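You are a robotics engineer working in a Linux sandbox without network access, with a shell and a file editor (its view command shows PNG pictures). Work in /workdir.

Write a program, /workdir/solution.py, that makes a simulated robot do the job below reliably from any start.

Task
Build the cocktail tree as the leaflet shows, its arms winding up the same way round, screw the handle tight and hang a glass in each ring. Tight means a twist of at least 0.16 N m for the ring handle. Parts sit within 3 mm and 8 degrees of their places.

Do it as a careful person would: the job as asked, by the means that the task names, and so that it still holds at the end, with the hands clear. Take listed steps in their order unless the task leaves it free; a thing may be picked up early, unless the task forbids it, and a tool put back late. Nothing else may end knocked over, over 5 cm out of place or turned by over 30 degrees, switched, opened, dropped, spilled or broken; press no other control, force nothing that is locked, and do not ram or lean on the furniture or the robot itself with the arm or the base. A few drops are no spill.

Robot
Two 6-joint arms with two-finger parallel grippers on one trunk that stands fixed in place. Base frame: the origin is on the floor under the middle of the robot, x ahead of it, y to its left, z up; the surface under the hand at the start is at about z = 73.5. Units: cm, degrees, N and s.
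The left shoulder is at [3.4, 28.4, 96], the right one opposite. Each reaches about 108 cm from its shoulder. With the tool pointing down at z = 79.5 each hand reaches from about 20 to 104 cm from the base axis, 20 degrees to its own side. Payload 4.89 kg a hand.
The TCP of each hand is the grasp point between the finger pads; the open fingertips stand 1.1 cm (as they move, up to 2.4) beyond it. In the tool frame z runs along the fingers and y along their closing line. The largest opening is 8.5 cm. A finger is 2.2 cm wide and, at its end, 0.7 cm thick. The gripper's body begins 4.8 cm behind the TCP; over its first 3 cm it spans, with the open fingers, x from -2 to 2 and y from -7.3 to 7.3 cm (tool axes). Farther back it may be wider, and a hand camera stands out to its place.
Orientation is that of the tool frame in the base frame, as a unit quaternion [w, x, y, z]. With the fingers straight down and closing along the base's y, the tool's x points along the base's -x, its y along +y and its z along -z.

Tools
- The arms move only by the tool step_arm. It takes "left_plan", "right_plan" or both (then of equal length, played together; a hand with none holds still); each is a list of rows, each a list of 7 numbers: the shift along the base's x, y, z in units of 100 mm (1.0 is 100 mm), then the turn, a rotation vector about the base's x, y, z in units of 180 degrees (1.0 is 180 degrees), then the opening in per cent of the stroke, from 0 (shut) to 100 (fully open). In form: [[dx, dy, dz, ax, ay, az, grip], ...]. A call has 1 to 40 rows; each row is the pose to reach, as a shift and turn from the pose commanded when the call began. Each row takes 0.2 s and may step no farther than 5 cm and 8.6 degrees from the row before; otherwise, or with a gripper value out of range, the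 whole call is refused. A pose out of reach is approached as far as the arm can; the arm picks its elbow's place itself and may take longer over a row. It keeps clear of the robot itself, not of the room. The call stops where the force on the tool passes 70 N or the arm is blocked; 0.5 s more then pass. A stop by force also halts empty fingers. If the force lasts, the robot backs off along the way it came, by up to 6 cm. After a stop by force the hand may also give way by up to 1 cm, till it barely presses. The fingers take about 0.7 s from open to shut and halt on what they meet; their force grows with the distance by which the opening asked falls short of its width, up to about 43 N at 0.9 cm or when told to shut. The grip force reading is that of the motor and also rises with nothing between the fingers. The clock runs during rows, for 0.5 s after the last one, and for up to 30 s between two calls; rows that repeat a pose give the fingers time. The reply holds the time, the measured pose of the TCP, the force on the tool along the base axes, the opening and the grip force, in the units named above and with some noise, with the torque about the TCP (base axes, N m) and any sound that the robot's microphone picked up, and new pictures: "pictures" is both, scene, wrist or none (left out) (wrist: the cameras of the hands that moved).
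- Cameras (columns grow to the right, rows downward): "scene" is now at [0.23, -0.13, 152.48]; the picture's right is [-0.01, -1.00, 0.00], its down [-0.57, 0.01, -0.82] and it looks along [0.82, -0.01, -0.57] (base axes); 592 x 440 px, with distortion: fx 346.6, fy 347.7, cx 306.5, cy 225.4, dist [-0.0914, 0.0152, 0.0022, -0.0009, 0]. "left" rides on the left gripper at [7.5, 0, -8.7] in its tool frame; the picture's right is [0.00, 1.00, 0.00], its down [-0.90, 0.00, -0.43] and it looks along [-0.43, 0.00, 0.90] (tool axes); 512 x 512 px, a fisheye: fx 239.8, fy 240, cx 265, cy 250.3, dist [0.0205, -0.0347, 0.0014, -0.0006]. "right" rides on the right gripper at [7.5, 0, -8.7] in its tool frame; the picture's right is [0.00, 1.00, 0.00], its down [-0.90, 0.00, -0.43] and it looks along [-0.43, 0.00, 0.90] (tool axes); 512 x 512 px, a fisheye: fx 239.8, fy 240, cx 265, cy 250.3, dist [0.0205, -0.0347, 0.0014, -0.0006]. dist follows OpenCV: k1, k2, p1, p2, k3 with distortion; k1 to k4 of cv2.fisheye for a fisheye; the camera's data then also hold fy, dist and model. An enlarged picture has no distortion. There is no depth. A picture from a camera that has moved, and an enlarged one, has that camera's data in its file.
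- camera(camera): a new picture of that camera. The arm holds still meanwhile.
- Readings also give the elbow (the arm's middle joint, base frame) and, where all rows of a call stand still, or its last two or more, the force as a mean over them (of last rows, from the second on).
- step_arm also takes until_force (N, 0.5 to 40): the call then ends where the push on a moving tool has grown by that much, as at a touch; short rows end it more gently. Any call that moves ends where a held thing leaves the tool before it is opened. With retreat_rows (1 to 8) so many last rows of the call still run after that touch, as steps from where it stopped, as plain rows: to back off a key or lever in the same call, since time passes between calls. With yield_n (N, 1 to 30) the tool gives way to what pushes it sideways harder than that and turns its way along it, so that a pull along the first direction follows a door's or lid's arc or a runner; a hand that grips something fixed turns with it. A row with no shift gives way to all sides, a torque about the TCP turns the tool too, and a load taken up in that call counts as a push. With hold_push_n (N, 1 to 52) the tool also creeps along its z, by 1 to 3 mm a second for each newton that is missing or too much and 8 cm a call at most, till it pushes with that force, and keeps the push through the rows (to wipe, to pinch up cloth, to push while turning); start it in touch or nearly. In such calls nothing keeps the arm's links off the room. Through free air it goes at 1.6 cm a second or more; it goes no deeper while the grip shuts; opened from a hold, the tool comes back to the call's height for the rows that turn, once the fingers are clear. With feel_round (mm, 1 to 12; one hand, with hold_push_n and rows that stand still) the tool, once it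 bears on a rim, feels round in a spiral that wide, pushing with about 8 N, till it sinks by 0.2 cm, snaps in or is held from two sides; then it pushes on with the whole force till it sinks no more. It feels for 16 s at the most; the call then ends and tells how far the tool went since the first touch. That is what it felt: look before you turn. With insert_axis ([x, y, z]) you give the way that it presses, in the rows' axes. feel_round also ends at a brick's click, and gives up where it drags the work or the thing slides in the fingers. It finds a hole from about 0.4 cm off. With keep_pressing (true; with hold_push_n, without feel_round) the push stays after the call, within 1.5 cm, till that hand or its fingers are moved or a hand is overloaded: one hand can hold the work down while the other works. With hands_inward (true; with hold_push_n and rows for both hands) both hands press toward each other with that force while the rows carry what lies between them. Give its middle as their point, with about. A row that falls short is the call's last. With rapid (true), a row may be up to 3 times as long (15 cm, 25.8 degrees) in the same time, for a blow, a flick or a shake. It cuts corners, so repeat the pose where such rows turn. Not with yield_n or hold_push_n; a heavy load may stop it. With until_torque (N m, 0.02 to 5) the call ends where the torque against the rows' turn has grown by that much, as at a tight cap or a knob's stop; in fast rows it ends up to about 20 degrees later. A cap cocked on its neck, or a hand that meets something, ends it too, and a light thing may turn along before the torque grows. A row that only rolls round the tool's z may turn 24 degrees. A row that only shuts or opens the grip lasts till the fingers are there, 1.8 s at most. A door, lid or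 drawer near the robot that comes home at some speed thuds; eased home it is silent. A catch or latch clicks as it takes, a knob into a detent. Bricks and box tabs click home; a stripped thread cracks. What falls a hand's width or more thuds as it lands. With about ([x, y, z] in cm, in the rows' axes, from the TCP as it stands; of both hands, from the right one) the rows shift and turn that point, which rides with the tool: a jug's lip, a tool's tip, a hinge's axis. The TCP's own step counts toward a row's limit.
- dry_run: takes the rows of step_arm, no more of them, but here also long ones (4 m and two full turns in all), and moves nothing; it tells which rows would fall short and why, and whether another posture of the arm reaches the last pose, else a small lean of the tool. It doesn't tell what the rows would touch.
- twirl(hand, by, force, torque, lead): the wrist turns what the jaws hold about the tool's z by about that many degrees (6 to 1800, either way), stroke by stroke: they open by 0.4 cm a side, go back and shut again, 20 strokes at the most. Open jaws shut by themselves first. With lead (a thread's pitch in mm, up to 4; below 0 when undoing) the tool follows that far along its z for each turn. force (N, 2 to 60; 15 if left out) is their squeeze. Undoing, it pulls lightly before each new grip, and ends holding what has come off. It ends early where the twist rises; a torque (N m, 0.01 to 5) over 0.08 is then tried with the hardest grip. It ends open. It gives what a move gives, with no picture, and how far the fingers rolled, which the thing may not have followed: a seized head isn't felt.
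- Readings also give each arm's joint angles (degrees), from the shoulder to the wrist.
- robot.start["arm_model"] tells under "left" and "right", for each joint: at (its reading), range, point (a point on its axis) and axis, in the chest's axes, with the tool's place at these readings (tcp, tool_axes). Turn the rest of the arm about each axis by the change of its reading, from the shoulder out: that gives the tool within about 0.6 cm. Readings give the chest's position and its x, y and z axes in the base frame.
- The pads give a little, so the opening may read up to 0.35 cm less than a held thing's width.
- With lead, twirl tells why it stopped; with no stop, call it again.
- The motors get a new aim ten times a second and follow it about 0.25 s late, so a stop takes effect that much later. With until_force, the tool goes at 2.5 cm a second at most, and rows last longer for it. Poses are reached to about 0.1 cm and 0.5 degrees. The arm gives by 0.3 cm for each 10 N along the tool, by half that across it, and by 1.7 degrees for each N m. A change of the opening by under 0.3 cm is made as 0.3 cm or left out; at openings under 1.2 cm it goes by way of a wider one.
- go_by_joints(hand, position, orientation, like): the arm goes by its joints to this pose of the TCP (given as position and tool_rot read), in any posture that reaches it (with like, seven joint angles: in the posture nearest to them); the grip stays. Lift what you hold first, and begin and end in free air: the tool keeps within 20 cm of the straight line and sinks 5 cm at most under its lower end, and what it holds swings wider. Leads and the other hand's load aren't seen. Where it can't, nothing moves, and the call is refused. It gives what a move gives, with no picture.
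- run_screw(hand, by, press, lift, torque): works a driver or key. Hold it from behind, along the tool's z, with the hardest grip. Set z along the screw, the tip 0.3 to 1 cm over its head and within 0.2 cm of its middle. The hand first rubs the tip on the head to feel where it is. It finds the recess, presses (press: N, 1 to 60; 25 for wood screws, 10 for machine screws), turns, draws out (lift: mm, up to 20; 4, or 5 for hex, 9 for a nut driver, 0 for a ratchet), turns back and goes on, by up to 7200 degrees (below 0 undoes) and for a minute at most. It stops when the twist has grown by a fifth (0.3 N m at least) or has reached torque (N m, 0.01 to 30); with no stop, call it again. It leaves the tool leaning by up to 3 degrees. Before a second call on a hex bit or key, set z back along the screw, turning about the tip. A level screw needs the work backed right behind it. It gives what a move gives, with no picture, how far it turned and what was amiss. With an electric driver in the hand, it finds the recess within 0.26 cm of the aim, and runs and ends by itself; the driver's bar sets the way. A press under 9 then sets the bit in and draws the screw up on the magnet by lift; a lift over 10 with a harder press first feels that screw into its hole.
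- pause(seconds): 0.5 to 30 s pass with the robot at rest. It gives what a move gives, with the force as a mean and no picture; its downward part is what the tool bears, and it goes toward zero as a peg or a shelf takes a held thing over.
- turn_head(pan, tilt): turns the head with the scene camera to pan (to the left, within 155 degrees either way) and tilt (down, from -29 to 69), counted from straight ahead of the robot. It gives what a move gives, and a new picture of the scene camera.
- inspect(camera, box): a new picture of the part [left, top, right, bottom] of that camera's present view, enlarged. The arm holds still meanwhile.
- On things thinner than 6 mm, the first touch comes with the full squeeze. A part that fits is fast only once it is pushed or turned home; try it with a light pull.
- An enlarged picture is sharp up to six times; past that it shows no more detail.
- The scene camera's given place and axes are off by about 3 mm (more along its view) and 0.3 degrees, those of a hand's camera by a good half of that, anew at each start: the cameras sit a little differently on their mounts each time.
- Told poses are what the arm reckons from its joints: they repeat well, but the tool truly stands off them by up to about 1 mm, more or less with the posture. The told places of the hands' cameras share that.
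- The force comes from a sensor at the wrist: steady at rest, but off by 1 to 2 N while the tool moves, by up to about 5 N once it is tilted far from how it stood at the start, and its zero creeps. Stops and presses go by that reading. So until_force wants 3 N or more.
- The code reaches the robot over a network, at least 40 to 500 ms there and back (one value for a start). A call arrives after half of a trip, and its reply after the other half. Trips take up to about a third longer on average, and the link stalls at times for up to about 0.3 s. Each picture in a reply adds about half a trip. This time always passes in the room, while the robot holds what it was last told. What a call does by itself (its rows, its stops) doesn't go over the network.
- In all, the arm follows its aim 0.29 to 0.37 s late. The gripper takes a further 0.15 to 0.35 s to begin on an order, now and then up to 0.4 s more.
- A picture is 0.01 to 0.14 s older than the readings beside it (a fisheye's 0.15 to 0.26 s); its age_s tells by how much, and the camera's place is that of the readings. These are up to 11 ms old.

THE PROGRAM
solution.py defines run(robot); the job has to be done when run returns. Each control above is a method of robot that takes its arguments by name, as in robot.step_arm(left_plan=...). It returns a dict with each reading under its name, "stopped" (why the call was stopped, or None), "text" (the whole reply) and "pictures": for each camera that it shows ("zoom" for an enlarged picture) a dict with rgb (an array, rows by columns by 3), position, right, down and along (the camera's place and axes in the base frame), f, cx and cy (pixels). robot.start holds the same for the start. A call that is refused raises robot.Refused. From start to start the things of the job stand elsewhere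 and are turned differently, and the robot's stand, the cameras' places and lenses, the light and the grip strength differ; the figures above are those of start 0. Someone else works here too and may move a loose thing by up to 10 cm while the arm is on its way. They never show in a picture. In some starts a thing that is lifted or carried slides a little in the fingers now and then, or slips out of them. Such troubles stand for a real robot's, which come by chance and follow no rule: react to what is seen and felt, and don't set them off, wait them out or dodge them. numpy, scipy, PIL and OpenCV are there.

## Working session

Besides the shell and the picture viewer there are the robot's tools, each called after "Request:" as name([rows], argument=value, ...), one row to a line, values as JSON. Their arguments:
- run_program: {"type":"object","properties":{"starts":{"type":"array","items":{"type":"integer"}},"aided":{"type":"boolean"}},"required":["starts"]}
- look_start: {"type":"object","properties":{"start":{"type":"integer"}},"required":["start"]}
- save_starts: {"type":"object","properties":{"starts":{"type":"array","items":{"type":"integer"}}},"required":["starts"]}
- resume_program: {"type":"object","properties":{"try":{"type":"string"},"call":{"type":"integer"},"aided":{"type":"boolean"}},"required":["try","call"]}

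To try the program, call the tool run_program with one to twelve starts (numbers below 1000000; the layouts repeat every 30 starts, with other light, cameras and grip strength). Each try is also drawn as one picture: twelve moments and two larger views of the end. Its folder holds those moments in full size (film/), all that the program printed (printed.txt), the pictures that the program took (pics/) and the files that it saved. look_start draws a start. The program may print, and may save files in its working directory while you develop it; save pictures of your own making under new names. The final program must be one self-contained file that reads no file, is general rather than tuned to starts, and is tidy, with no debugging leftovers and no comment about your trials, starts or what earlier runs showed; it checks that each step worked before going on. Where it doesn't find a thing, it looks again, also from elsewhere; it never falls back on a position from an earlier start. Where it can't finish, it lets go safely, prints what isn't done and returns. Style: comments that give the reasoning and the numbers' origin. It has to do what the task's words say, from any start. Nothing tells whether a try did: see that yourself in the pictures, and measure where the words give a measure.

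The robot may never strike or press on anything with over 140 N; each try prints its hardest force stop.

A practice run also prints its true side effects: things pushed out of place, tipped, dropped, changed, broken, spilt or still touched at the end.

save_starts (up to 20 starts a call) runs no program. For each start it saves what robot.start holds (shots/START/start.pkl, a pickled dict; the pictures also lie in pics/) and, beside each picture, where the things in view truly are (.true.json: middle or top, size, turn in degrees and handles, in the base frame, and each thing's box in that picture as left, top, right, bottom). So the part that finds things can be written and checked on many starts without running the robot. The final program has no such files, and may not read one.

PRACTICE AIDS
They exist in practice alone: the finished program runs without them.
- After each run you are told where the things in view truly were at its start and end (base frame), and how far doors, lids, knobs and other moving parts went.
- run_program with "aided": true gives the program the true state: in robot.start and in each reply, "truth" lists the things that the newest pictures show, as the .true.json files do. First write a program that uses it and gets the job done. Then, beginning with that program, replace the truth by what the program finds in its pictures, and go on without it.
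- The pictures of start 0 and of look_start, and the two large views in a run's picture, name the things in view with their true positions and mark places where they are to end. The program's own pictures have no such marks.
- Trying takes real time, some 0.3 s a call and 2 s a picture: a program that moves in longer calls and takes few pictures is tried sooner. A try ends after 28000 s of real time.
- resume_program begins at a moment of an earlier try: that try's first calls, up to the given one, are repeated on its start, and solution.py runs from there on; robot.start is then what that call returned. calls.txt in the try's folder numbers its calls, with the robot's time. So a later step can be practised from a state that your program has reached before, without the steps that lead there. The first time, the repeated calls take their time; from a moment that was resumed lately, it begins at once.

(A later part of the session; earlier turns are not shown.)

```bash
cd /workdir && ls && wc -l src/*.py && cat build.sh mkdev.sh show.sh && cat src/1_shapes.py
```

```text
build.sh
dev_hook.py
devlib.py
kin.py
lib_dev.py
measure.py
measure2.py
measure3.py
mkdev.sh
mont.py
pics
runs
shots
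show.sh
solution.py
src
start0
t_close.py
t_dbg.py
t_kin.py
t_plan.py
t_survey.py
tmp
  347 src/1_shapes.py
  258 src/2_vision.py
  328 src/3_motion.py
  657 src/4_job.py
 1590 total
#!/bin/bash
# usage: ./build.sh [dev files...]
cd /workdir
python3 - "$@" <<'PY'
import sys,glob
parts=[open(f).read().strip('\n') for f in sorted(glob.glob('src/[0-9]_*.py'))+sys.argv[1:]]
open('solution.py','w').write('\n\n\n'.join(parts)+'\n')
PY
python3 -c "import ast;ast.parse(open('/workdir/solution.py').read())"
#!/bin/bash
# usage: ./mkdev.sh [stop_step|0] [checkpoint.pkl] [extra dev file]
cd /workdir
echo "_STOP = ${1:-0}" > tmp/opts.py
if [ -n "$2" ] && [ "$2" != "-" ]; then echo "_RESUME = '$(base64 -w0 $2)'" >> tmp/opts.py; fi
./build.sh tmp/opts.py dev_hook.py $3
#!/bin/bash
# usage: ./show.sh RUN [pattern] [width] -- compact log
grep -E "${2:-STEP|SOUND|setback|Error|stopped|not |slipped|END|mount}" runs/$1/printed.txt | sed -e 's/truth-err *$//' -e "s/{'until_force': /{uf/" -e 's/  */ /g' -e 's/on the row.s line.*//' -e 's/stopped in row/stop/' -e 's/ ([a-z]* hand):/ /' | cut -c1-${3:-170}
"""Build the cocktail tree, screw its handle tight and hang the five glasses.

The leaflet's order, from the marble base up its five-sided post: the long sleeve, an arm
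pointing at the builder, four times a short spacer and an arm a fifth of a turn further
counter-clockwise (seen from above), the top collar, the ring handle, a glass in each ring.

Things are found by fitting the outlines of their known shapes to the pictures: roughly with
the head camera, then closely with the camera of the hand that takes them.
Units: cm, degrees and N, in the robot's base frame.
"""
import itertools
from collections import Counter, namedtuple

import cv2
import numpy as np
from scipy.ndimage import map_coordinates
from scipy.spatial import cKDTree
from scipy.spatial.transform import Rotation

UP = np.array([0.0, 0.0, 1.0])


class Setback(Exception):
    """A step went wrong in a way that a fresh look and another attempt may mend."""


def unit(v):
    return v / np.maximum(np.linalg.norm(v, axis=-1, keepdims=True), 1e-9)


def heading(angle):
    """Level unit vector(s) at this angle from the base's x."""
    a = np.radians(angle)
    return np.stack([np.cos(a), np.sin(a), np.zeros_like(a)], -1)


def bearing(v):
    return np.degrees(np.arctan2(v[1], v[0]))


def wrap(angle, period=360.0):
    return (angle + period / 2) % period - period / 2


def spin(angle):
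    """Matrix of a turn about the vertical."""
    return Rotation.from_rotvec(UP * np.radians(angle)).as_matrix()


def level_distance(a, b):
    return np.linalg.norm((np.asarray(a) - b)[..., :2], axis=-1)


# ---------------------------------------------------------------------------------------------
# Shapes. A solid tells its edges as seen from an eye (points with tangents, `gap` apart), which
# points lie inside it (to hide edges), and points on its skin (to keep the hands clear of it).

SKIN_DEPTH = 0.025    # points this close under a surface count as outside: no edge hides itself


def line(a, b, gap):
    count = max(2, int(np.linalg.norm(b - a) / gap))
    share = (np.arange(count)[:, None] + 0.5) / count
    return a + (b - a) * share, np.tile(unit(b - a), (count, 1))


def pentagon(radius, z):
    """Corners (the first one twice) of a pentagon with a flat side towards +x."""
    return radius * heading(36.0 + 72 * np.arange(6)) + UP * z


def loop(radius, z, five_sided, gap):
    if five_sided:
        return [line(a, b, gap) for a, b in itertools.pairwise(pentagon(radius, z))]
    angles = np.linspace(0, 360, max(8, int(2 * np.pi * radius / gap)), endpoint=False)
    return [(radius * heading(angles) + UP * z, heading(angles + 90))]


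class Column:
    """Upright round or five-sided solid. Profile and bore list (radius, z) from the bottom up."""

    def __init__(self, profile, bore=(), five_sided=False, five_sided_bore=False, x=0.0):
        self.profile, self.bore = np.array(profile, float), np.array(bore, float)
        self.five_sided, self.five_sided_bore = five_sided, five_sided_bore
        self.centre = np.array([x, 0.0, 0.0])

    def edges(self, eye, gap):
        eye = eye - self.centre
        found = [e for r, z in self.profile for e in loop(r, z, self.five_sided, gap)]
        found += [e for r, z in self.bore for e in loop(r, z, self.five_sided_bore, gap)]
        for (r0, z0), (r1, z1) in itertools.pairwise(self.profile):
            if self.five_sided:
                sides = 36.0 + 72 * np.arange(5)
            else:
                # A cone's outline runs where the sight lines touch its section at eye level.
                cosine = (r0 + (r1 - r0) * (eye[2] - z0) / (z1 - z0)) / (np.hypot(*eye[:2]) + 1e-6)
                half = np.degrees(np.arccos(np.clip(cosine, -1, 1)))
                sides = bearing(eye) + np.array([half, -half]) if abs(cosine) < 0.97 else []
            found += [line(r0 * heading(a) + UP * z0, r1 * heading(a) + UP * z1, gap) for a in sides]
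        return [(points + self.centre, tangents) for points, tangents in found]

    def contains(self, points):
        points = points - self.centre
        z = points[..., 2]

        def radius(five_sided):
            if five_sided:
                return (points @ heading(72.0 * np.arange(5)).T).max(-1) / np.cos(np.radians(36))
            return np.hypot(points[..., 0], points[..., 1])

        outer = np.interp(z, self.profile[:, 1], self.profile[:, 0], left=0, right=0)
        inside = radius(self.five_sided) < outer - SKIN_DEPTH
        if len(self.bore):
            inner = np.interp(z, self.bore[:, 1], self.bore[:, 0])
            inside &= radius(self.five_sided_bore) > inner + SKIN_DEPTH
        return inside

    def skin(self):
        low, high = self.profile[[0, -1], 1]
        levels = np.linspace(low, high, 2 + int(high - low))
        radii = np.interp(levels, self.profile[:, 1], self.profile[:, 0])
        return np.vstack([loop(r, z, False, 1.1)[0][0] for r, z in zip(radii, levels)]) + self.centre


class Bar:
    """Level bar along x, resting on z = 0."""

    def __init__(self, start, end, half_width, height):
        self.low, self.high = np.array([start, -half_width, 0]), np.array([end, half_width, height])

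    def edges(self, eye, gap):
        return [line(np.array([self.low[0], y, z]), np.array([self.high[0], y, z]), gap)
                for y in (self.low[1], self.high[1]) for z in (0, self.high[2])]

    def contains(self, points):
        return ((points > self.low + SKIN_DEPTH) & (points < self.high - SKIN_DEPTH)).all(-1)

    def skin(self):
        return np.vstack([points for points, _ in self.edges(None, 1.0)])


class Hoop:
    """Ring of round wire, standing in the x-z plane."""

    def __init__(self, radius, wire, z):
        self.radius, self.wire, self.centre = radius, wire, UP * z

    def core(self, gap):
        points, tangents = loop(self.radius, 0, False, gap)[0]
        return points[:, [0, 2, 1]] + self.centre, tangents[:, [0, 2, 1]]

    def edges(self, eye, gap):
        points, tangents = self.core(gap)
        sights = unit(points - eye)
        across = unit(np.cross(tangents, sights)) * self.wire
        found = [(points + across, tangents), (points - across, tangents)]
        # Seen edgewise, the ring ends in two round caps, where the wire runs along the sight line.
        along = (tangents * sights).sum(1)
        for end in (along.argmin(), along.argmax()):
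            plane = np.array([unit(across[end]), np.cross(sights[end], unit(across[end]))])
            rim, rim_tangents = loop(self.wire, 0, False, gap)[0]
            found.append((points[end] + rim[:, :2] @ plane, rim_tangents[:, :2] @ plane))
        return found

    def contains(self, points):
        x, y, z = np.moveaxis(points - self.centre, -1, 0)
        return np.hypot(np.hypot(x, z) - self.radius, y) < self.wire - 2 * SKIN_DEPTH

    def skin(self):
        points, _ = self.core(1.0)
        return self.centre + (points - self.centre) * (1 + self.wire / self.radius)


class Fitted:
    """One solid of a part, in the frame of the whole that the part belongs to."""

    def __init__(self, solid, part):
        self.solid, self.part = solid, part

    def edges(self, eye, gap):
        return [(self.part.world(points), tangents @ self.part.rot.T)
                for points, tangents in self.solid.edges(self.part.local(eye), gap)]

    def contains(self, points):
        return self.solid.contains(self.part.local(points))

    def skin(self):
        return self.part.world(self.solid.skin())


class Kind:
    """A kind of part; its origin is the middle of its underside.

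    period: the turn after which it looks the same (0: round). width: across the grip.
    bite: how far below its top the fingertips reach. detail: the piece that close-ups show.
    hold: for parts that can topple, where on its axis it is then taken and its least width there.
    """

    def __init__(self, name, solids, colour=None, period=0, width=0.0, bite=0.0, detail=None, hold=None):
        self.name, self.solids, self.colour, self.period = name, solids, colour, period
        self.width, self.least_width, self.bite, self.hold = width, width, bite, hold
        self.detail, self.standing = detail or self, self
        self.skin = np.vstack([solid.skin() for solid in solids])
        low, high = self.skin.min(0), self.skin.max(0)
        self.height, self.middle = high[2], (low + high) / 2
        self.size = np.linalg.norm(self.skin - self.middle, axis=1).max()
        if isinstance(solids[0], Column):
            self.radius, (rim, top) = solids[0].profile[:, 0].max(), solids[0].profile[-1]
            self.face = 0.8 * rim * heading(np.arange(0, 360, 30.0)) + UP * top    # shows its colour


class Fallen(Kind):
    """A part that leans or lies with its top towards +x, rolled about its own axis.

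    The origin is on the mat, under where it is taken. `inside` is the part proper in this frame.
    """

    def __init__(self, standing, tilt, roll=90.0):
        rot, (hold, least_width) = Rotation.from_euler('zy', [roll, tilt], degrees=True).as_matrix(), standing.hold
        outline, _ = Thing(standing, np.zeros(3), rot).outline(np.array([1000.0, 0, 0]), 0.2)
        width = 2 * np.abs(outline[:, 1]).max()
        # The fingertips reach 1 cm past the hold, or as near to the mat as they can.
        held = Kind(standing.name, standing.solids, width=width, bite=standing.height - hold + 1)
        self.inside = Thing(held, [-hold * rot[0, 2], 0, -outline[:, 2].min()], rot)
        super().__init__(f'fallen {standing.name}', [Fitted(solid, self.inside) for solid in standing.solids],
                         standing.colour, period=360, width=width)
        self.bite = self.height - max(self.inside.world(UP * hold)[2] - 1, 0.15)
        self.standing, self.radius, self.face = standing, standing.radius, self.inside.world(0.6 * standing.face)
        self.least_width = held.least_width = least_width


def in_sight(points, eye, bodies):
    """Which points none of the bodies hides from the eye."""
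    seen = np.ones(len(points), bool)
    for body in bodies:
        seen[seen] = ~body.hides(points[seen], eye)
    return seen


class Thing:
    """A part of some kind, at a place and turned by a rotation matrix."""

    def __init__(self, kind, place, rot=np.eye(3), score=0.0):
        self.kind, self.place, self.rot, self.score = kind, np.array(place, float), rot, score

    @property
    def yaw(self):
        return bearing(self.rot[:, 0])

    @property
    def tilt(self):
        return np.degrees(np.arccos(min(1.0, self.rot[2, 2])))

    @property
    def middle(self):
        return self.world(self.kind.middle)

    @property
    def skin(self):
        return self.world(self.kind.skin)

    def world(self, points):
        return points @ self.rot.T + self.place

    def local(self, points):
        return (points - self.place) @ self.rot

    def shifted(self, shift):
        return Thing(self.kind, self.place + shift, self.rot, self.score)

    def carried(self, place, rot):
        """This thing, given in some frame, when that frame stands at place and rot."""
        return Thing(self.kind, rot @ self.place + place, rot @ self.rot, self.score)

    def seen_from(self, place, rot):
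        """This thing in the frame that stands at place and rot."""
        return self.carried(-place @ rot, rot.T)

    def hides(self, points, eye):
        """Which points the eye cannot see for this thing."""
        sight = unit(eye - points)
        along = ((self.middle - points) * sight).sum(1)
        miss = np.linalg.norm(points + sight * along[:, None] - self.middle, axis=1)
        near = (miss < self.kind.size + 0.5) & (along > -self.kind.size)
        hidden = np.zeros(len(points), bool)
        if near.any():
            # Fine steps next to the point, where its own body is, then even ones across the thing.
            across = along[near, None] + np.arange(-self.kind.size, self.kind.size, 0.25)
            close = np.tile([0.08, 0.16, 0.28], (near.sum(), 1))
            steps = np.hstack([close, np.maximum(across, 0.08)])
            probes = self.local(points[near, None] + sight[near, None] * steps[..., None])
            hidden[near] = np.any([solid.contains(probes).any(1) for solid in self.kind.solids], 0)
        return hidden

    def outline(self, eye, gap, others=()):
        """Points and tangents of the edges that the eye sees, with others in the way."""
        edges = [e for solid in self.kind.solids for e in solid.edges(self.local(eye), gap)]
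        points = self.world(np.vstack([e[0] for e in edges]))
        tangents = np.vstack([e[1] for e in edges]) @ self.rot.T
        # An edge that runs along the sight line has no direction in the picture.
        seen = np.linalg.norm(np.cross(tangents, unit(points - eye)), axis=1) > 0.25
        seen[seen] = in_sight(points[seen], eye, [self, *others])
        return points[seen], tangents[seen]


# The kit's measures, read from enlarged pictures of the hand cameras.
BASE_HEIGHT = 2.65
POST_TOP = 23.7       # above the mat; the threaded stud begins here
STUD_TOP = 25.9
POST_RADIUS = 0.855   # to its corners; the arms' holes are 0.03 wider, the spacers' 0.05
ARM_LENGTH = 8.5      # from the hub's axis to the middle of the ring
RING_HEIGHT = 0.5
GLASS_DROP = 7.05     # a glass's cone meets the ring's bore this far above its foot

STUD = Column([(0.385, POST_TOP), (0.385, STUD_TOP - 0.1), (0.29, STUD_TOP)])
ARM_HUB = Column([(1.6, 0), (1.6, 2)], [(0.885, 0), (0.885, 2)], five_sided_bore=True)
ARM_RING = Column([(2.55, 0), (2.55, RING_HEIGHT)], [(2.1, 0), (2.1, RING_HEIGHT)], x=ARM_LENGTH)

POST_END = Kind('post', [Column([(POST_RADIUS, POST_TOP - 0.5), (0.48, POST_TOP)], five_sided=True), STUD],
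                period=72)
HUB = Kind('hub', [ARM_HUB, Bar(1.6, 2.6, 0.36, RING_HEIGHT)], period=360)

BASE = Kind('base', [Column([(7, 0.45), (7, 2.25), (6.6, BASE_HEIGHT)]),
                     Column([(0.8, BASE_HEIGHT), (0.8, POST_TOP - 0.4)]), STUD],
            'white', width=1.55, bite=5.2, detail=POST_END)
SLEEVE = Kind('long sleeve', [Column([(1.6, 0), (1.6, 7.5)], [(0.9, 7.38), (1.02, 7.5)])],
              'dark', width=3.2, bite=2.4, hold=(6.2, 3.2))
SPACER = Kind('short spacer', [Column([(1.6, 0), (1.6, 1)], [(0.9, 0.12), (1.02, 1)])],
              'dark', width=3.2, bite=0.86)
# The fingertips stay 0.2 above the spoke, so the hub can be taken from any side.
ARM = Kind('ring arm', [ARM_HUB, Bar(1.6, 6.0, 0.36, RING_HEIGHT), ARM_RING],
           'brass', period=360, width=3.2, bite=1.3, detail=HUB)
COLLAR = Kind('top collar', [Column([(1.8, 0), (1.8, 0.8)], [(0.44, 0.08), (0.47, 0.8)])],
              'white', width=3.6, bite=0.66)
# Taken by its round hub, which centres it; the ring stands edgewise between the fingers.
HANDLE = Kind('ring handle', [Column([(1.28, 0), (1.28, 1.48), (0.88, 2.17)]), Hoop(2.07, 0.39, 3.95)],
              'brass', period=180, width=2.6, bite=5.85, hold=(3.95, 0.78))
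FOOT = Kind('foot', [Column([(1.92, 0.1), (0.55, 0.55)]), Column([(0.37, 0.55), (0.37, 3.5)])])
GLASS = Kind('glass', [Column([(0.4, 3.5), (2.7, 8.3), (2.7, 10)], [(0, 3.8), (2.5, 10)]), *FOOT.solids],
             width=5.4, bite=2.1, hold=(9.1, 5.4))
RING = Kind('ring', [Column(ARM_RING.profile, ARM_RING.bore)])

# A toppled glass rests on its foot's rim and its bowl, the handle on its hub and its ring.
FALLEN = [Fallen(SLEEVE, 90), Fallen(GLASS, 84.6), Fallen(HANDLE, 101)]

STACK = [SLEEVE, ARM] + [SPACER, ARM] * 4 + [COLLAR]
KIT = STACK + [HANDLE] + [GLASS] * 5
```

```bash
cd /workdir && cat src/2_vision.py
```

```text
# ---------------------------------------------------------------------------------------------
# Vision

DIRECTIONS = 12       # edge directions told apart when searching
# An outline scores about 0.6 where it lies on its thing and 0.1 on bare mat. What is hidden or off
# the picture counts in between, so that it neither proves nor disproves anything.
UNSEEN = 0.3


class Picture:
    """An enlarged (so undistorted) picture and its edges. `others` are known to be in view."""

    def __init__(self, shot, mount_error=np.zeros(3), others=()):
        self.rgb, self.others = shot['rgb'], list(others)
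        self.eye = np.asarray(shot['position']) + mount_error
        self.axes = np.array([shot['right'], shot['down'], shot['along']])
        self.focal, self.centre = shot['f'], np.array([shot['cx'], shot['cy']])
        self.limit = np.array(self.rgb.shape[1::-1]) - 1
        self.smooth = cv2.GaussianBlur(self.rgb.astype(np.float32), (0, 0), 1.0)
        # Logarithms make edges independent of exposure and colour cast; the 40 calms dark grain.
        tone = np.log(self.smooth + 40)
        gx, gy = (cv2.Sobel(tone, cv2.CV_32F, *order) / 8 for order in ((1, 0), (0, 1)))
        self.tensor = (gx * gx - gy * gy).sum(2), 2 * (gx * gy).sum(2)
        # The calmest quarter of the picture shows the grain; an edge has to stand out from it.
        self.faint = max(0.010, 3.0 * np.percentile(np.hypot(*self.tensor), 25) ** 0.5)
        self.maps = {}

    def project(self, points):
        local = (points - self.eye) @ self.axes.T
        return local[..., :2] / np.maximum(local[..., 2:], 0.1) * self.focal + self.centre

    def scale(self, point):
        """Pixels per cm at a point."""
        return self.focal / ((point - self.eye) @ self.axes[2])

    def shows(self, pixels, border=0):
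        return ((pixels >= border) & (pixels <= self.limit - border)).all(-1)

    def off_centre(self, point):
        return np.linalg.norm(self.project(point) - self.limit / 2)

    def normals(self, points, tangents):
        along = unit(self.project(points + 0.01 * tangents) - self.project(points))
        return np.stack([-along[:, 1], along[:, 0]], 1)

    def strength(self, angle, pixels=None):
        """Contrast across an edge whose normal has this angle, less the contrast along it."""
        a, b = self.tensor if pixels is None else (
            map_coordinates(t, [pixels[..., 1], pixels[..., 0]], order=1) for t in self.tensor)
        return np.sqrt(np.maximum(a * np.cos(2 * angle) + b * np.sin(2 * angle), 0))

    def edge_maps(self, slack):
        """For each direction, how sure (0 to 1) an edge is within `slack` pixels."""
        if slack not in self.maps:
            disc = cv2.getStructuringElement(cv2.MORPH_ELLIPSE, (2 * slack + 1,) * 2)
            maps = []
            for k in range(DIRECTIONS):
                strength = self.strength(np.pi * k / DIRECTIONS).astype(np.float32)
                sure = strength ** 2 / (strength ** 2 + (1.5 * self.faint) ** 2)
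                # Where edges crowd (print, wood grain), one more of them proves little.
                sure = np.maximum(sure - 0.6 * cv2.blur(sure, (8 * slack + 13,) * 2), 0)
                maps.append(cv2.GaussianBlur(cv2.dilate(sure, disc), (0, 0), 0.5 * slack))
            self.maps[slack] = np.array(maps)
        return self.maps[slack]

    def colour_mask(self, colour):
        """Pixels of a part's colour, judged against the grey mat."""
        if colour not in self.maps:
            tone = np.log(self.smooth + 5)
            cast = np.abs(tone - tone[..., 1:2]).max(2)
            grey = (cast < 0.25) & (self.smooth[..., 1] > 60) & (self.smooth[..., 1] < 215)
            mat = np.median(tone[grey], 0) if grey.any() else np.median(tone)
            red, green, blue = np.moveaxis(tone - mat, 2, 0)
            self.maps.update(dark=green < -0.35,
                             white=(green > 0.15) & (blue - green > -0.2),
                             brass=(blue - green < -0.3) & (red - green < 0.6 * (green - blue)))
        return self.maps[colour]

    def sample(self, image, points, *layer):
        """The image's values at the points."""
        pixels = self.project(points)
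        column, row = np.moveaxis(np.clip(np.rint(pixels), 0, self.limit).astype(int), -1, 0)
        return np.where(self.shows(pixels), image[(*layer, row, column)], UNSEEN)


def match(picture, thing, shifts, slack, count=120, others=None):
    """How well the thing's outline lies on edges (0 to 1) at each shift, within slack (cm)."""
    points, tangents = thing.outline(picture.eye, np.clip(thing.kind.size / 12, 0.15, 0.6))
    some = np.linspace(0, len(points) - 1, min(count, len(points))).astype(int)
    points, normals = points[some], picture.normals(points[some], tangents[some])
    seen = in_sight(points, picture.eye, picture.others if others is None else others)
    direction = np.rint(np.arctan2(normals[:, 1], normals[:, 0]) / np.pi * DIRECTIONS).astype(int) % DIRECTIONS
    maps = picture.edge_maps(max(1, round(slack * picture.scale(thing.middle))))
    return np.concatenate([np.where(seen, picture.sample(maps, points + batch[:, None], direction), UNSEEN).mean(1)
                           for batch in np.array_split(shifts, 1 + len(shifts) // 4000)])


def grid(half_x, half_y, step):
    """Level shifts that fill a rectangle about the origin."""
    x, y = (step * np.arange(-int(half / step), int(half / step) + 1) for half in (half_x, half_y))
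    return np.stack(np.meshgrid(x, y, [0.0]), -1).reshape(-1, 3)


def search(picture, thing, reach, step, turns=(0,), rises=(0,)):
    """The best match for a thing within `reach` of where it is thought to be."""
    shifts = np.vstack([grid(reach, reach, step) + UP * rise for rise in rises])
    best = Thing(thing.kind, thing.place, thing.rot, -1.0)
    for turn in turns:
        turned = Thing(thing.kind, thing.place, spin(turn) @ thing.rot)
        scores = match(picture, turned, shifts, 0.5 * step)
        if scores.max() > best.score:
            best = Thing(thing.kind, thing.place + shifts[scores.argmax()], turned.rot, scores.max())
    return best


def edge_offsets(picture, points, normals, reach):
    """Pixels from each point to the best edge along its normal, and whether there is one."""
    steps = np.arange(-np.ceil(reach) - 1, np.ceil(reach) + 1.1, 0.5)
    probes = picture.project(points)[:, None] + steps[:, None] * normals[:, None]
    strength = picture.strength(np.arctan2(normals[:, 1:], normals[:, :1]), probes)
    before, here, after = strength[:, :-2], strength[:, 1:-1], strength[:, 2:]
    # Any clear ridge counts nearly as much as the strongest, so the nearest tends to win.
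    merit = ((here >= before) & (here > after) & (here > picture.faint)) * (
        here / (here + 3 * picture.faint) * np.exp(-0.5 * (steps[1:-1] / reach) ** 2))
    index = np.arange(len(points)), merit.argmax(1)
    bend = np.minimum(before[index] - 2 * here[index] + after[index], -1e-9)
    between = np.clip(0.5 * (before[index] - after[index]) / bend, -0.5, 0.5)
    return steps[1:-1][index[1]] + 0.5 * between, merit[index] > 0


def refine(pictures, thing, slack, rise=0.0, tilt=0.0):
    """Pull the outline onto the edges, starting within `slack` of them.

    rise (cm) and tilt (degrees) tell how far the thing may differ in height and from its present
    axis. The result's score is the share of the outline that lies on an edge.
    """
    start, kind = thing, thing.kind
    # Expected spread of shift and turn; the edges' own is taken as 0.1 cm, as their errors go together.
    spread = np.maximum([1, 1, rise, *np.radians([tilt, tilt, 10 if kind.period else 0])], 1e-5)
    for reach in slack * np.array([1, 1, 0.7, 0.5, 0.35, 0.25, 0.15, 0.15]):
        rows, offsets, weights, close = [], [], [], []
        for picture in pictures:
            scale = picture.scale(thing.middle)
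            points, tangents = thing.outline(picture.eye, max(0.06, 6 / scale), picture.others)
            shown = picture.shows(picture.project(points), 4)
            points, normals = points[shown], picture.normals(points[shown], tangents[shown])
            pixels = max(reach * scale, 2.5)
            offset, found = edge_offsets(picture, points, normals, pixels)
            moved = picture.project(points[:, None] + 0.01 * np.eye(3)) - picture.project(points)[:, None]
            slope = (moved * normals[:, None]).sum(2) / (0.01 * scale)
            rows.append(np.hstack([slope, np.cross(points - thing.middle, slope)]))
            offsets.append(offset / scale)
            weights.append(found / (1 + (2 * offset / pixels) ** 2) ** 2)
            close.append(found & (np.abs(offset) < max(1.5, 0.02 * scale)))
        rows, offsets, weights, close = map(np.concatenate, (rows, offsets, weights, close))
        if len(rows) < 20:
            return Thing(kind, start.place, start.rot, 0.0)
        gone = np.r_[thing.middle - start.middle, Rotation.from_matrix(thing.rot @ start.rot.T).as_rotvec()]
        weighted = rows.T * weights / 0.1 ** 2
        step = np.linalg.solve(weighted @ rows + np.diag(spread ** -2), weighted @ offsets - gone / spread ** 2)
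        rot = Rotation.from_rotvec(step[3:]).as_matrix() @ thing.rot
        thing = Thing(kind, thing.middle + step[:3] - rot @ kind.middle, rot, close.mean())
    return thing


def locate(picture, thing, reach, turn=0.0, rise=0.0, tilt=0.0):
    """Search a close picture for the thing, within reach and rise (cm) and turn (degrees)."""
    step = max(0.05, reach / 12)
    turn_step = np.degrees(1.5 * step / thing.kind.size) if thing.kind.period else 0.0
    turns = np.linspace(-turn, turn, 1 + 2 * int(np.ceil(turn / turn_step))) if turn_step else (0,)
    found = search(picture, thing, reach, step, turns, 0.3 * np.arange(-int(rise / 0.3), int(rise / 0.3) + 1))
    if step > 0.1:
        found = search(picture, found, step, step / 3, {-0.4 * turn_step, 0, 0.4 * turn_step})
    return refine([picture], found, 0.12, rise, tilt)


def crowded(thing, others):
    """Whether the thing would stand where another one is."""
    return any(level_distance(thing.place, other.place) < 0.8 * (thing.kind.radius + other.kind.radius)
               for other in others)


def find_upset(picture, thing):
    """Search a close picture for a thing that may rest near its place in any way."""
    standing, tries = thing.kind.standing, []
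    for tilt, roll in itertools.product(range(0, 109, 12), range(0, standing.period or 1, 30)):
        kind = Fallen(standing, tilt, roll)
        turns = np.linspace(0, 360, 1 + int(24 * np.sin(np.radians(tilt))), endpoint=False)
        tries.append(search(picture, Thing(kind, [*thing.middle[:2], thing.place[2]]),
                            2.5 + level_distance(kind.middle, 0), 0.4, turns))
    fits = [refine([picture], refine([picture], seen, 0.3, 0.3, 8), 0.12, 0.3, 8)
            for seen in sorted(tries, key=lambda seen: -seen.score)[:6]]
    seen = max(fits, key=lambda seen: seen.score)
    part = seen.kind.inside.carried(seen.place, seen.rot)
    if part.tilt < 5:
        return Thing(standing, [*part.place[:2], thing.place[2]], spin(part.yaw), seen.score)
    roll, tilt, direction = Rotation.from_matrix(part.rot).as_euler('zyz', degrees=True)
    kind = Fallen(standing, tilt, roll)
    return Thing(kind, part.place - spin(direction) @ kind.inside.place, spin(direction), seen.score)


def coloured(picture, thing, shifts):
    """The share of the thing's face that has its colour, at each shift."""
    return picture.sample(picture.colour_mask(thing.kind.colour), thing.world(thing.kind.face) + shifts[:, None]).mean(1)


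def settle(picture, thing, reach):
    """Fit a thing that is within `reach` and a few degrees in a wide picture, and score it."""
    kind, here = thing.kind, np.zeros((1, 3))
    thing = search(picture, thing, reach, 0.15, np.arange(-6, 7, 2) if kind.period else (0,))
    thing = refine([picture], thing, 0.2)
    thing.score = match(picture, thing, here, 0.08, 200)[0]
    if kind.colour:
        thing.score *= min(1.0, coloured(picture, thing, here)[0] / 0.7)
    return thing


def candidates(picture, kind, area, height, most):
    """The likeliest things of a kind in an area of the table."""
    turns = np.arange(0, kind.period or 1, 8.0)
    # What stands is first sought by its round hub alone; what lies has to be tried at every turn.
    shape, probes, step = (kind, turns, 0.5) if isinstance(kind, Fallen) else (
        Kind('hub', kind.solids[:1]) if kind.period else kind, [0], 0.25)
    places = np.r_[area.mean(0), height] + grid(*(area[1] - area[0]) / 2, step)
    places = places[picture.shows(picture.project(places + kind.middle[2] * UP))]
    if kind.colour:
        # Colour rules out nearly all places before the outline is tried.
        shares = [coloured(picture, Thing(kind, np.zeros(3), spin(turn)), places) for turn in probes]
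        places = places[np.max(shares, 0) > 0.55]
    if not len(places):
        return []
    middle, found = places.mean(0), []
    scores = np.max([match(picture, Thing(shape, middle, spin(turn)), places - middle, 0.5 * step, 60, others=())
                     for turn in probes], 0)
    while len(found) < most and len(places) and scores.max() > UNSEEN:
        thing = Thing(kind, places[scores.argmax()])
        rest = level_distance(places, thing.place) > 1.6 * kind.radius
        places, scores = places[rest], scores[rest]
        centre = thing.place[None] + kind.middle[2] * UP
        if not crowded(thing, picture.others) and in_sight(centre, picture.eye, picture.others)[0]:
            found.append(settle(picture, search(picture, thing, 0.5, 0.25, turns), 0.3))
    return found


def take_stock(pictures, wanted, area, height, least):
    """The best matches, of at least this score, for the wanted kinds and counts, upright or fallen."""
    found = []
    # Large and plain things first, as what is found hides what lies behind it.
    for kind in (BASE, SLEEVE, ARM, HANDLE, COLLAR, SPACER, GLASS, *FALLEN):
        best, count = [], wanted[kind.standing] - sum(thing.kind.standing is kind.standing for thing in found)
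        offered = [thing for picture in pictures if count for thing in candidates(picture, kind, area, height, count + 2)]
        for thing in sorted(offered, key=lambda thing: -thing.score):
            if len(best) < count and thing.score > least and not crowded(thing, best):
                best.append(thing)
        for picture in pictures:
            picture.others += best
        found += best
    return found
```

```bash
cd /workdir && cat src/3_motion.py
```

```text
# ---------------------------------------------------------------------------------------------
# Motion. A pose is [x, y, z, yaw, lean]. The fingers always close along a level line, square to
# the yaw. At lean 0 they point down; a positive lean swings their tips towards the yaw and puts
# the hand's camera underneath, a negative one swings them away and puts the camera on top.

RISE = np.array([0.0, 0.0, 1.0, 0.0, 0.0])
POSE_WEIGHTS = np.array([1, 1, 1, 0.3, 0.3])    # a degree swings the wrist by about 0.3 cm

# The arms' measures, as robot.start['arm_model'] gives them.
SHOULDER = np.array([6.0, 42.0, 0.0])     # where the first two joints' axes meet, from the chest
UPPER_ARM, FOREARM, WRIST_OFFSET, WRIST_LINK, TOOL_LENGTH = 42.5, 39.2, 13.4, 10.0, 24.2
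ROLL_LIMIT = 171.0    # the last joint stops at 175
LINK_RADIUS = 5.0     # generous for the forearm and the wrist's housings
STROKE = 8.5
PAD_HALF_WIDTH = 1.1

FAST, STEADY, SLOW = 4.5, 2.5, 0.8        # cm a row
CLUTTER_HEIGHT = 25.0                     # the leaflet, the tallest thing beside the mat, is 23


def attitude(pose):
    """Rotation matrices of poses; their columns are the tool's axes."""
    yaw, lean = pose[..., 3], np.radians(pose[..., 4:])
    along, across = heading(yaw) * np.sin(lean) - UP * np.cos(lean), heading(yaw + 90)
    return np.stack([np.cross(across, along), across, along], -1)


def finger_reach(width):
    """How far the fingertips stand beyond the TCP: they swing on links 5.7 long."""
    return np.sqrt(5.7 ** 2 - (width / 2 - 0.55) ** 2) - 3.27


def hand_boxes(width):
    """Low and high corners of boxes, in the tool's frame, that cover the hand's +y half."""
    half, tip = width / 2, finger_reach(width)
    boxes = np.array([[-1.1, half, tip - 3.8, 1.1, half + 0.9, tip],                  # pad
                      [-1.4, half, tip - 5.8, 1.4, half + 3.3, tip - 3.7],            # finger's root
                      [-2.0, half, -4.8, 2.0, half + 1.6, max(tip - 4.0, -4.8)],      # its inner link
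                      [-2.0, 0.0, -9.8, 2.0, min(half + 4.6, 7.3), -4.8],             # knuckles
                      [-3.8, 0.0, -15.0, 3.8, 3.8, -8.0],                             # body
                      [-5.5, 0.0, -11.7, 10.0, 1.7, -8.0]])                           # camera's bracket
    return boxes[:, :3], boxes[:, 3:]


def grip_poses(thing, yaws, lean):
    """Poses that take an upright thing from these yaws.

    A leaning pad dips with one corner; that corner goes beside the thing's axis, so the pads
    bear on it along an upright line even where it is only 1 cm high.
    """
    yaws, kind, slant = np.asarray(yaws, float), thing.kind, np.radians(lean)
    tip, corner = finger_reach(kind.width), PAD_HALF_WIDTH * np.clip(lean / 35, -1, 1)
    ahead = tip * np.sin(slant) - corner * np.cos(slant)
    dip = tip * np.cos(slant) + PAD_HALF_WIDTH * abs(np.sin(slant))
    places = thing.place + UP * (kind.height - kind.bite + dip) - ahead * heading(yaws)
    return np.concatenate([places, yaws[..., None], np.full_like(yaws, lean)[..., None]], -1)


def fill_in(corners, pace):
    """Poses along straight legs, at most `pace` cm and 7 degrees apart (a row allows 8.6)."""
    legs = []
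    for a, b in itertools.pairwise(corners):
        count = max(np.linalg.norm((b - a)[:3]) / pace, np.linalg.norm((b - a)[3:]) / 7, 1)
        legs.append(np.linspace(a, b, 1 + int(np.ceil(count)))[1:])
    return legs


class Room:
    """What a hand keeps clear of: known things, the table, and unknown clutter round the kit."""

    def __init__(self, things, mat, free_area):
        self.points = np.vstack([thing.skin for thing in things] + [np.zeros(3)])
        self.nearest, self.mat, (self.low, self.high) = cKDTree(self.points), mat, free_area

    def over_clutter(self, points):
        x, y, z = np.moveaxis(points, -1, 0)
        inside = np.minimum.reduce([self.high[0] - x, self.high[1] - y, y - self.low[1]])
        return np.maximum.reduce([inside, self.low[0] - x, z - self.mat - CLUTTER_HEIGHT])

    def clearance(self, points):
        return np.minimum.reduce([self.nearest.query(points, distance_upper_bound=10)[0],
                                  points[..., 2] - self.mat, self.over_clutter(points)])


def enlarge(robot, name, lens, local, radius):
    """Enlarged picture of a ball about a point, which is given in the camera's frame."""
    size = np.array(lens['rgb'].shape[1::-1])
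    off_axis = np.hypot(*local[:2]) + 1e-9
    angle = np.arctan2(off_axis, local[2])
    if lens.get('model') == 'fisheye':
        spread, stretch = angle, 1.0
    else:
        spread, stretch = np.tan(angle), 1 / np.cos(angle)
    spread *= 1 + lens['dist'][0] * spread ** 2 + lens['dist'][1] * spread ** 4
    # Past six times an enlargement shows no more detail.
    share = np.clip(2 * lens['f'] * stretch * radius / np.linalg.norm(local) / size[0], 1 / 6, 0.9)
    half = share * size / 2
    middle = np.clip([lens['cx'], lens['cy']] + lens['f'] * spread * local[:2] / off_axis, half, size - half)
    box = [int(v) for v in (*(middle - half), *(middle + half))]
    return robot.inspect(camera=name, box=box)['pictures']['zoom']


class Hand:
    """One arm with its gripper and camera. `load` is what it holds, in the tool's frame."""

    def __init__(self, robot, side):
        self.robot, self.side, self.reply = robot, side, robot.start
        self.outward = 1 if side == 'left' else -1
        self.shoulder = robot.start['chest position'] + SHOULDER * [1, self.outward, 1]
        # In front of the shoulder and to the side: out of the head camera's view of the table.
        self.rest = np.r_[self.shoulder + [42, 14 * self.outward, 8], 0, 0]
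        self.load, self.source, self.opening = None, None, STROKE
        self.take_measured_pose()
        self.lens = robot.start['pictures'][side]
        self.camera_place = (self.lens['position'] - self.place) @ self.rot
        self.camera_axes = np.array([self.lens[axis] for axis in ('right', 'down', 'along')]) @ self.rot
        self.mount_error = np.zeros(3)

    def reading(self, name):
        return np.asarray(self.reply[f'{self.side}_{name}'])

    @property
    def place(self):
        return self.reading('position')

    @property
    def rot(self):
        return Rotation.from_quat(np.roll(self.reading('tool_rot'), -1)).as_matrix()

    @property
    def held(self):
        """The load, where it is in the room."""
        return self.load.carried(self.place, self.rot)

    @property
    def width(self):
        return self.load.kind.width if self.load else self.opening

    @property
    def grips(self):
        """Whether the fingers are held apart by the load; they may read 0.35 under its width."""
        return self.load.kind.least_width - 0.45 < self.reading('width') < self.load.kind.width + 0.25

    def take_measured_pose(self):
        rot = self.rot
        self.aim = self.place, rot
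        yaw = bearing(rot[:, 1]) - 90
        lean = np.degrees(np.arctan2(rot[:, 2] @ heading(yaw), -rot[2, 2]))
        self.pose = self.unwound(np.r_[self.place, yaw, lean])

    def posture(self, poses):
        """For poses: the arm's spare reach, the last joint's roll, the bearing of the arm's plane,
        and points along its forearm and wrist."""
        _, across, along = np.moveaxis(attitude(poses), -1, 0)
        wrist = poses[..., :3] - TOOL_LENGTH * along
        x, y, _ = np.moveaxis(wrist - self.shoulder, -1, 0)
        aside = np.arcsin(np.minimum(WRIST_OFFSET / np.hypot(x, y), 1))
        plane = np.degrees(np.arctan2(y, x) + self.outward * aside)
        forward, normal = heading(plane), heading(plane + 90)
        link = unit(np.cross(along, normal))
        roll = np.degrees(np.arctan2(-(across * link).sum(-1), (across * np.cross(link, along)).sum(-1)))
        joint = wrist - WRIST_LINK * link
        end = joint + self.outward * WRIST_OFFSET * normal
        span = np.linalg.norm(end - self.shoulder, axis=-1)
        bend = np.arccos(np.clip((UPPER_ARM ** 2 + span ** 2 - FOREARM ** 2) / (2 * UPPER_ARM * span), -1, 1))
        slope = (np.arcsin((end - self.shoulder)[..., 2] / span) + bend)[..., None]
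        elbow = self.shoulder + UPPER_ARM * (forward * np.cos(slope) + UP * np.sin(slope))
        links = [(end, elbow, np.linspace(0, 0.6, 7)), (end, joint, np.linspace(-0.15, 1, 5)),
                 (joint, wrist, np.linspace(-0.3, 1, 5)), (wrist, poses[..., :3], np.linspace(-0.12, 0.3, 4))]
        points = np.stack([a + (b - a) * share for a, b, shares in links for share in shares], -2)
        return UPPER_ARM + FOREARM - span, roll, plane, points

    def unwound(self, pose):
        """The pose with its yaw counted as the last joint counts it, which cannot turn past its stop."""
        _, roll, plane, _ = self.posture(pose)
        return np.r_[pose[:3], plane + roll + wrap(pose[3] - plane - roll), pose[4]]

    def clearance(self, poses, room, width, load=None):
        """Least gap to the room at each pose, up to 4 cm; negative where the arm cannot get there."""
        spare, roll, _, links = self.posture(poses)
        gaps = np.full(len(poses), -9.0)
        good = (spare > 0.3) & (np.abs(roll) < ROLL_LIMIT)
        if not good.any():
            return gaps
        places, rots = poses[good, :3], attitude(poses[good])
        low, high = hand_boxes(width)

        def in_room(points):
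            return places[:, None] + points @ rots.transpose(0, 2, 1)

        corners = np.array([[(x, y, z) for x in (a[0], b[0]) for y in (-b[1], b[1]) for z in (a[2], b[2])]
                            for a, b in zip(low, high)])
        gap = np.minimum.reduce([room.clearance(links[good]).min(1) - LINK_RADIUS,
                                 room.over_clutter(in_room(np.vstack(corners))).min(1),
                                 in_room(np.vstack(corners[3:]))[..., 2].min(1) - room.mat])
        if load is not None:
            gap = np.minimum(gap, room.clearance(in_room(load.skin[::2])).min(1))
        # The boxes lie within 12 cm of a point 7 cm behind the TCP.
        pairs = cKDTree(places - 7 * rots[..., 2]).sparse_distance_matrix(room.nearest, 16, output_type='ndarray')
        local = np.einsum('ni,nij->nj', room.points[pairs['j']] - places[pairs['i']], rots[pairs['i']])
        local[:, 1] = np.abs(local[:, 1])
        outside = np.maximum(np.maximum(low - local[:, None], local[:, None] - high), 0)
        np.minimum.at(gap, pairs['i'], np.linalg.norm(outside, axis=2).min(1))
        gaps[good] = np.minimum(gap, 4.0)
        return gaps

    def route(self, goal, room):
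        """Corners of a clear way: ways grow from both ends until two meet, then corners are cut."""
        ends = np.array([self.unwound(self.pose), self.unwound(goal)])
        snug = np.maximum(self.clearance(ends, room, self.width, self.load), 0)

        def advance(a, b):
            """The farthest pose on the straight leg from a to b to which all is clear, and if that is b."""
            leg = np.vstack([a, *fill_in([a, b], 2.0)])
            # The way may be as tight as its ends where it leaves them, but widens to 2.5 cm. It
            # also climbs, to pass over whatever someone may have moved since the last look.
            away = np.linalg.norm(leg[1:, None, :3] - ends[:, :3], axis=2)
            wanted = np.clip((snug - 0.3 + 0.12 * away).min(1), 0.0, 2.5)
            floor = np.minimum((ends[:, 2] + 0.8 * (away - leeway)).min(1), room.mat + 20)
            # A jump of the roll means that the wrist would flip on the way.
            clear = ((self.clearance(leg[1:], room, self.width, self.load) >= wanted) & (leg[1:, 2] > floor)
                     & (np.abs(np.diff(self.posture(leg)[1])) < 30))
            return leg[np.append(~clear, True).argmax()], clear.all()

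        def grow(ways, target):
            tips = np.array([way[-1] for way in ways])
            way = ways[np.linalg.norm((tips - target) * POSE_WEIGHTS, axis=1).argmin()]
            tip, arrived = advance(way[-1], target)
            ways.append(way + [tip])
            return arrived

        def straighten(way):
            poses, corners = np.vstack([way[0], *fill_in(way, 5.0)]), [0]
            while corners[-1] < len(poses) - 1:
                here = corners[-1]
                corners.append(next((k for k in range(len(poses) - 1, here, -1) if advance(poses[here], poses[k])[1]),
                                    here + 1))
            return list(poses[corners])

        dice, trees = np.random.default_rng(0), ([[ends[0]]], [[ends[1]]])
        for count in range(1500):
            leeway = 4 + count / 50    # where it cannot climb at once, it may begin to later
            between = ends[0] + (ends[1] - ends[0]) * np.clip(dice.uniform(-0.5, 1.5), 0, 1)
            aside = dice.uniform([-45, -35, -5, -60, -25], [10, 35, 35, 60, 25]) * dice.random() ** 0.5
            target = between + aside
            target[4] = np.clip(target[4], -55, 50)    # flatter than this, the wrist's joints may line up
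            grow(trees[count % 2], target)
            if grow(trees[1 - count % 2], trees[count % 2][-1][-1]):
                return straighten(straighten(trees[1][-1] + trees[0][-1][::-1])[::-1])[1:]
        raise Setback(f'the {self.side} hand finds no clear way')

    def play(self, poses, **options):
        """Run through close-set poses. Returns why the robot stopped early, if it did."""
        while len(poses):
            place, rot = self.aim
            turns = Rotation.from_matrix(attitude(poses[:40]) @ rot.T).as_rotvec() / np.pi
            # A rotation vector is unambiguous only below half a turn.
            count = np.append(np.linalg.norm(turns, axis=1) > 0.9, True).argmax()
            rows = np.c_[(poses[:count, :3] - place) / 10, turns[:count], np.full(count, 100 * self.opening / STROKE)]
            self.reply = self.robot.step_arm(**{f'{self.side}_plan': rows.tolist()}, **options)
            if self.reply['stopped']:
                self.take_measured_pose()
                return self.reply['stopped']
            # Rows count from the commanded pose, which is never told. Reckon it from the rows, and
            # blend in the measured pose: fully where they differ by more than the arm's 0.1 cm.
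            self.pose, poses = poses[count - 1], poses[count:]
            place, rot = self.pose[:3], attitude(self.pose)
            shift, turn = self.place - place, Rotation.from_matrix(self.rot @ rot.T).as_rotvec()
            trust = 1.0 if np.linalg.norm(shift) > 0.12 or np.linalg.norm(turn) > 0.012 else 0.3
            self.aim = place + trust * shift, Rotation.from_rotvec(trust * turn).as_matrix() @ rot
        return None

    def move(self, *corners, pace=STEADY, **options):
        """Go straight from corner to corner, halting at each, as the arm follows 0.35 s late."""
        legs = fill_in([self.pose, *map(self.unwound, corners)], pace)
        halts = [np.vstack([leg, leg[-1], leg[-1]]) for leg in legs[:-1]]
        return self.play(np.vstack(halts + legs[-1:]), **options)

    def go(self, *corners, pace=STEADY):
        """A move that nothing should stop."""
        stopped = corners and self.move(*corners, pace=pace)
        if stopped:
            raise Setback(f'the {self.side} hand was stopped: {stopped}')

    def travel(self, goal, room):
        """Go round whatever is in the way, and halt long enough for a sharp picture."""
        self.go(*self.route(goal, room), goal, pace=FAST if self.load is None else STEADY)

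    def roll(self, angle, step, **options):
        """Turn the upright tool on the spot, by at most 40 rows of `step` degrees."""
        rows = np.zeros((int(np.ceil(abs(angle) / step)), 7))
        rows[:, 5], rows[:, 6] = np.linspace(0, angle / 180, len(rows) + 1)[1:], 100 * self.opening / STROKE
        self.reply = self.robot.step_arm(**{f'{self.side}_plan': rows.tolist()}, **options)
        self.take_measured_pose()
        return self.reply['stopped']

    def set_opening(self, width):
        self.opening = float(np.clip(width, 0, STROKE))
        self.play(np.array([self.pose, self.pose]))

    def pose_for(self, goal, yaw=None):
        """The pose that stands the load upright at the goal's place, and at its yaw if none is given."""
        axis = self.load.rot[:, 2]
        pose = np.array([0, 0, 0, 0, np.degrees(np.arctan2(-axis[0], -axis[2]))])
        pose[3] = goal.yaw - bearing(attitude(pose) @ self.load.rot[:, 0]) if yaw is None else yaw
        pose[:3] = goal.place - attitude(pose) @ self.load.place
        return pose

    def hides(self, points, eye):
        """Which points the hand's own camera cannot see for the fingers."""
        low, high = (corners[:-1] for corners in hand_boxes(self.reading('width') + 0.2))
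        start, ends = (eye - self.place) @ self.rot, (points - self.place) @ self.rot
        ends[:, 1] = np.abs(ends[:, 1])
        # Where, from the eye (0) to the point (1), a sight line crosses each pair of a box's faces.
        crossings = (np.array([low, high])[:, None] - start) / (ends - start + 1e-9)[:, None]
        return (crossings.min(0).max(2) < np.minimum(crossings.max(0).min(2), 1)).any(1)

    def look(self, point, radius, others=()):
        local = self.camera_axes @ ((point - self.place) @ self.rot - self.camera_place)
        shot = enlarge(self.robot, self.side, self.lens, local, radius)
        return Picture(shot, self.rot @ self.mount_error, others)

    def measure(self, thing, reach, turn=6.0, rise=0.0, tilt=0.0, others=()):
        """The thing as a close-up shows it, and that picture."""
        detail = Thing(thing.kind.detail, thing.place, thing.rot)
        picture = self.look(detail.middle, detail.kind.size + reach, [self, *others])
        seen = locate(picture, detail, reach, turn, rise, tilt)
        return Thing(thing.kind, seen.place, seen.rot, seen.score), picture
```

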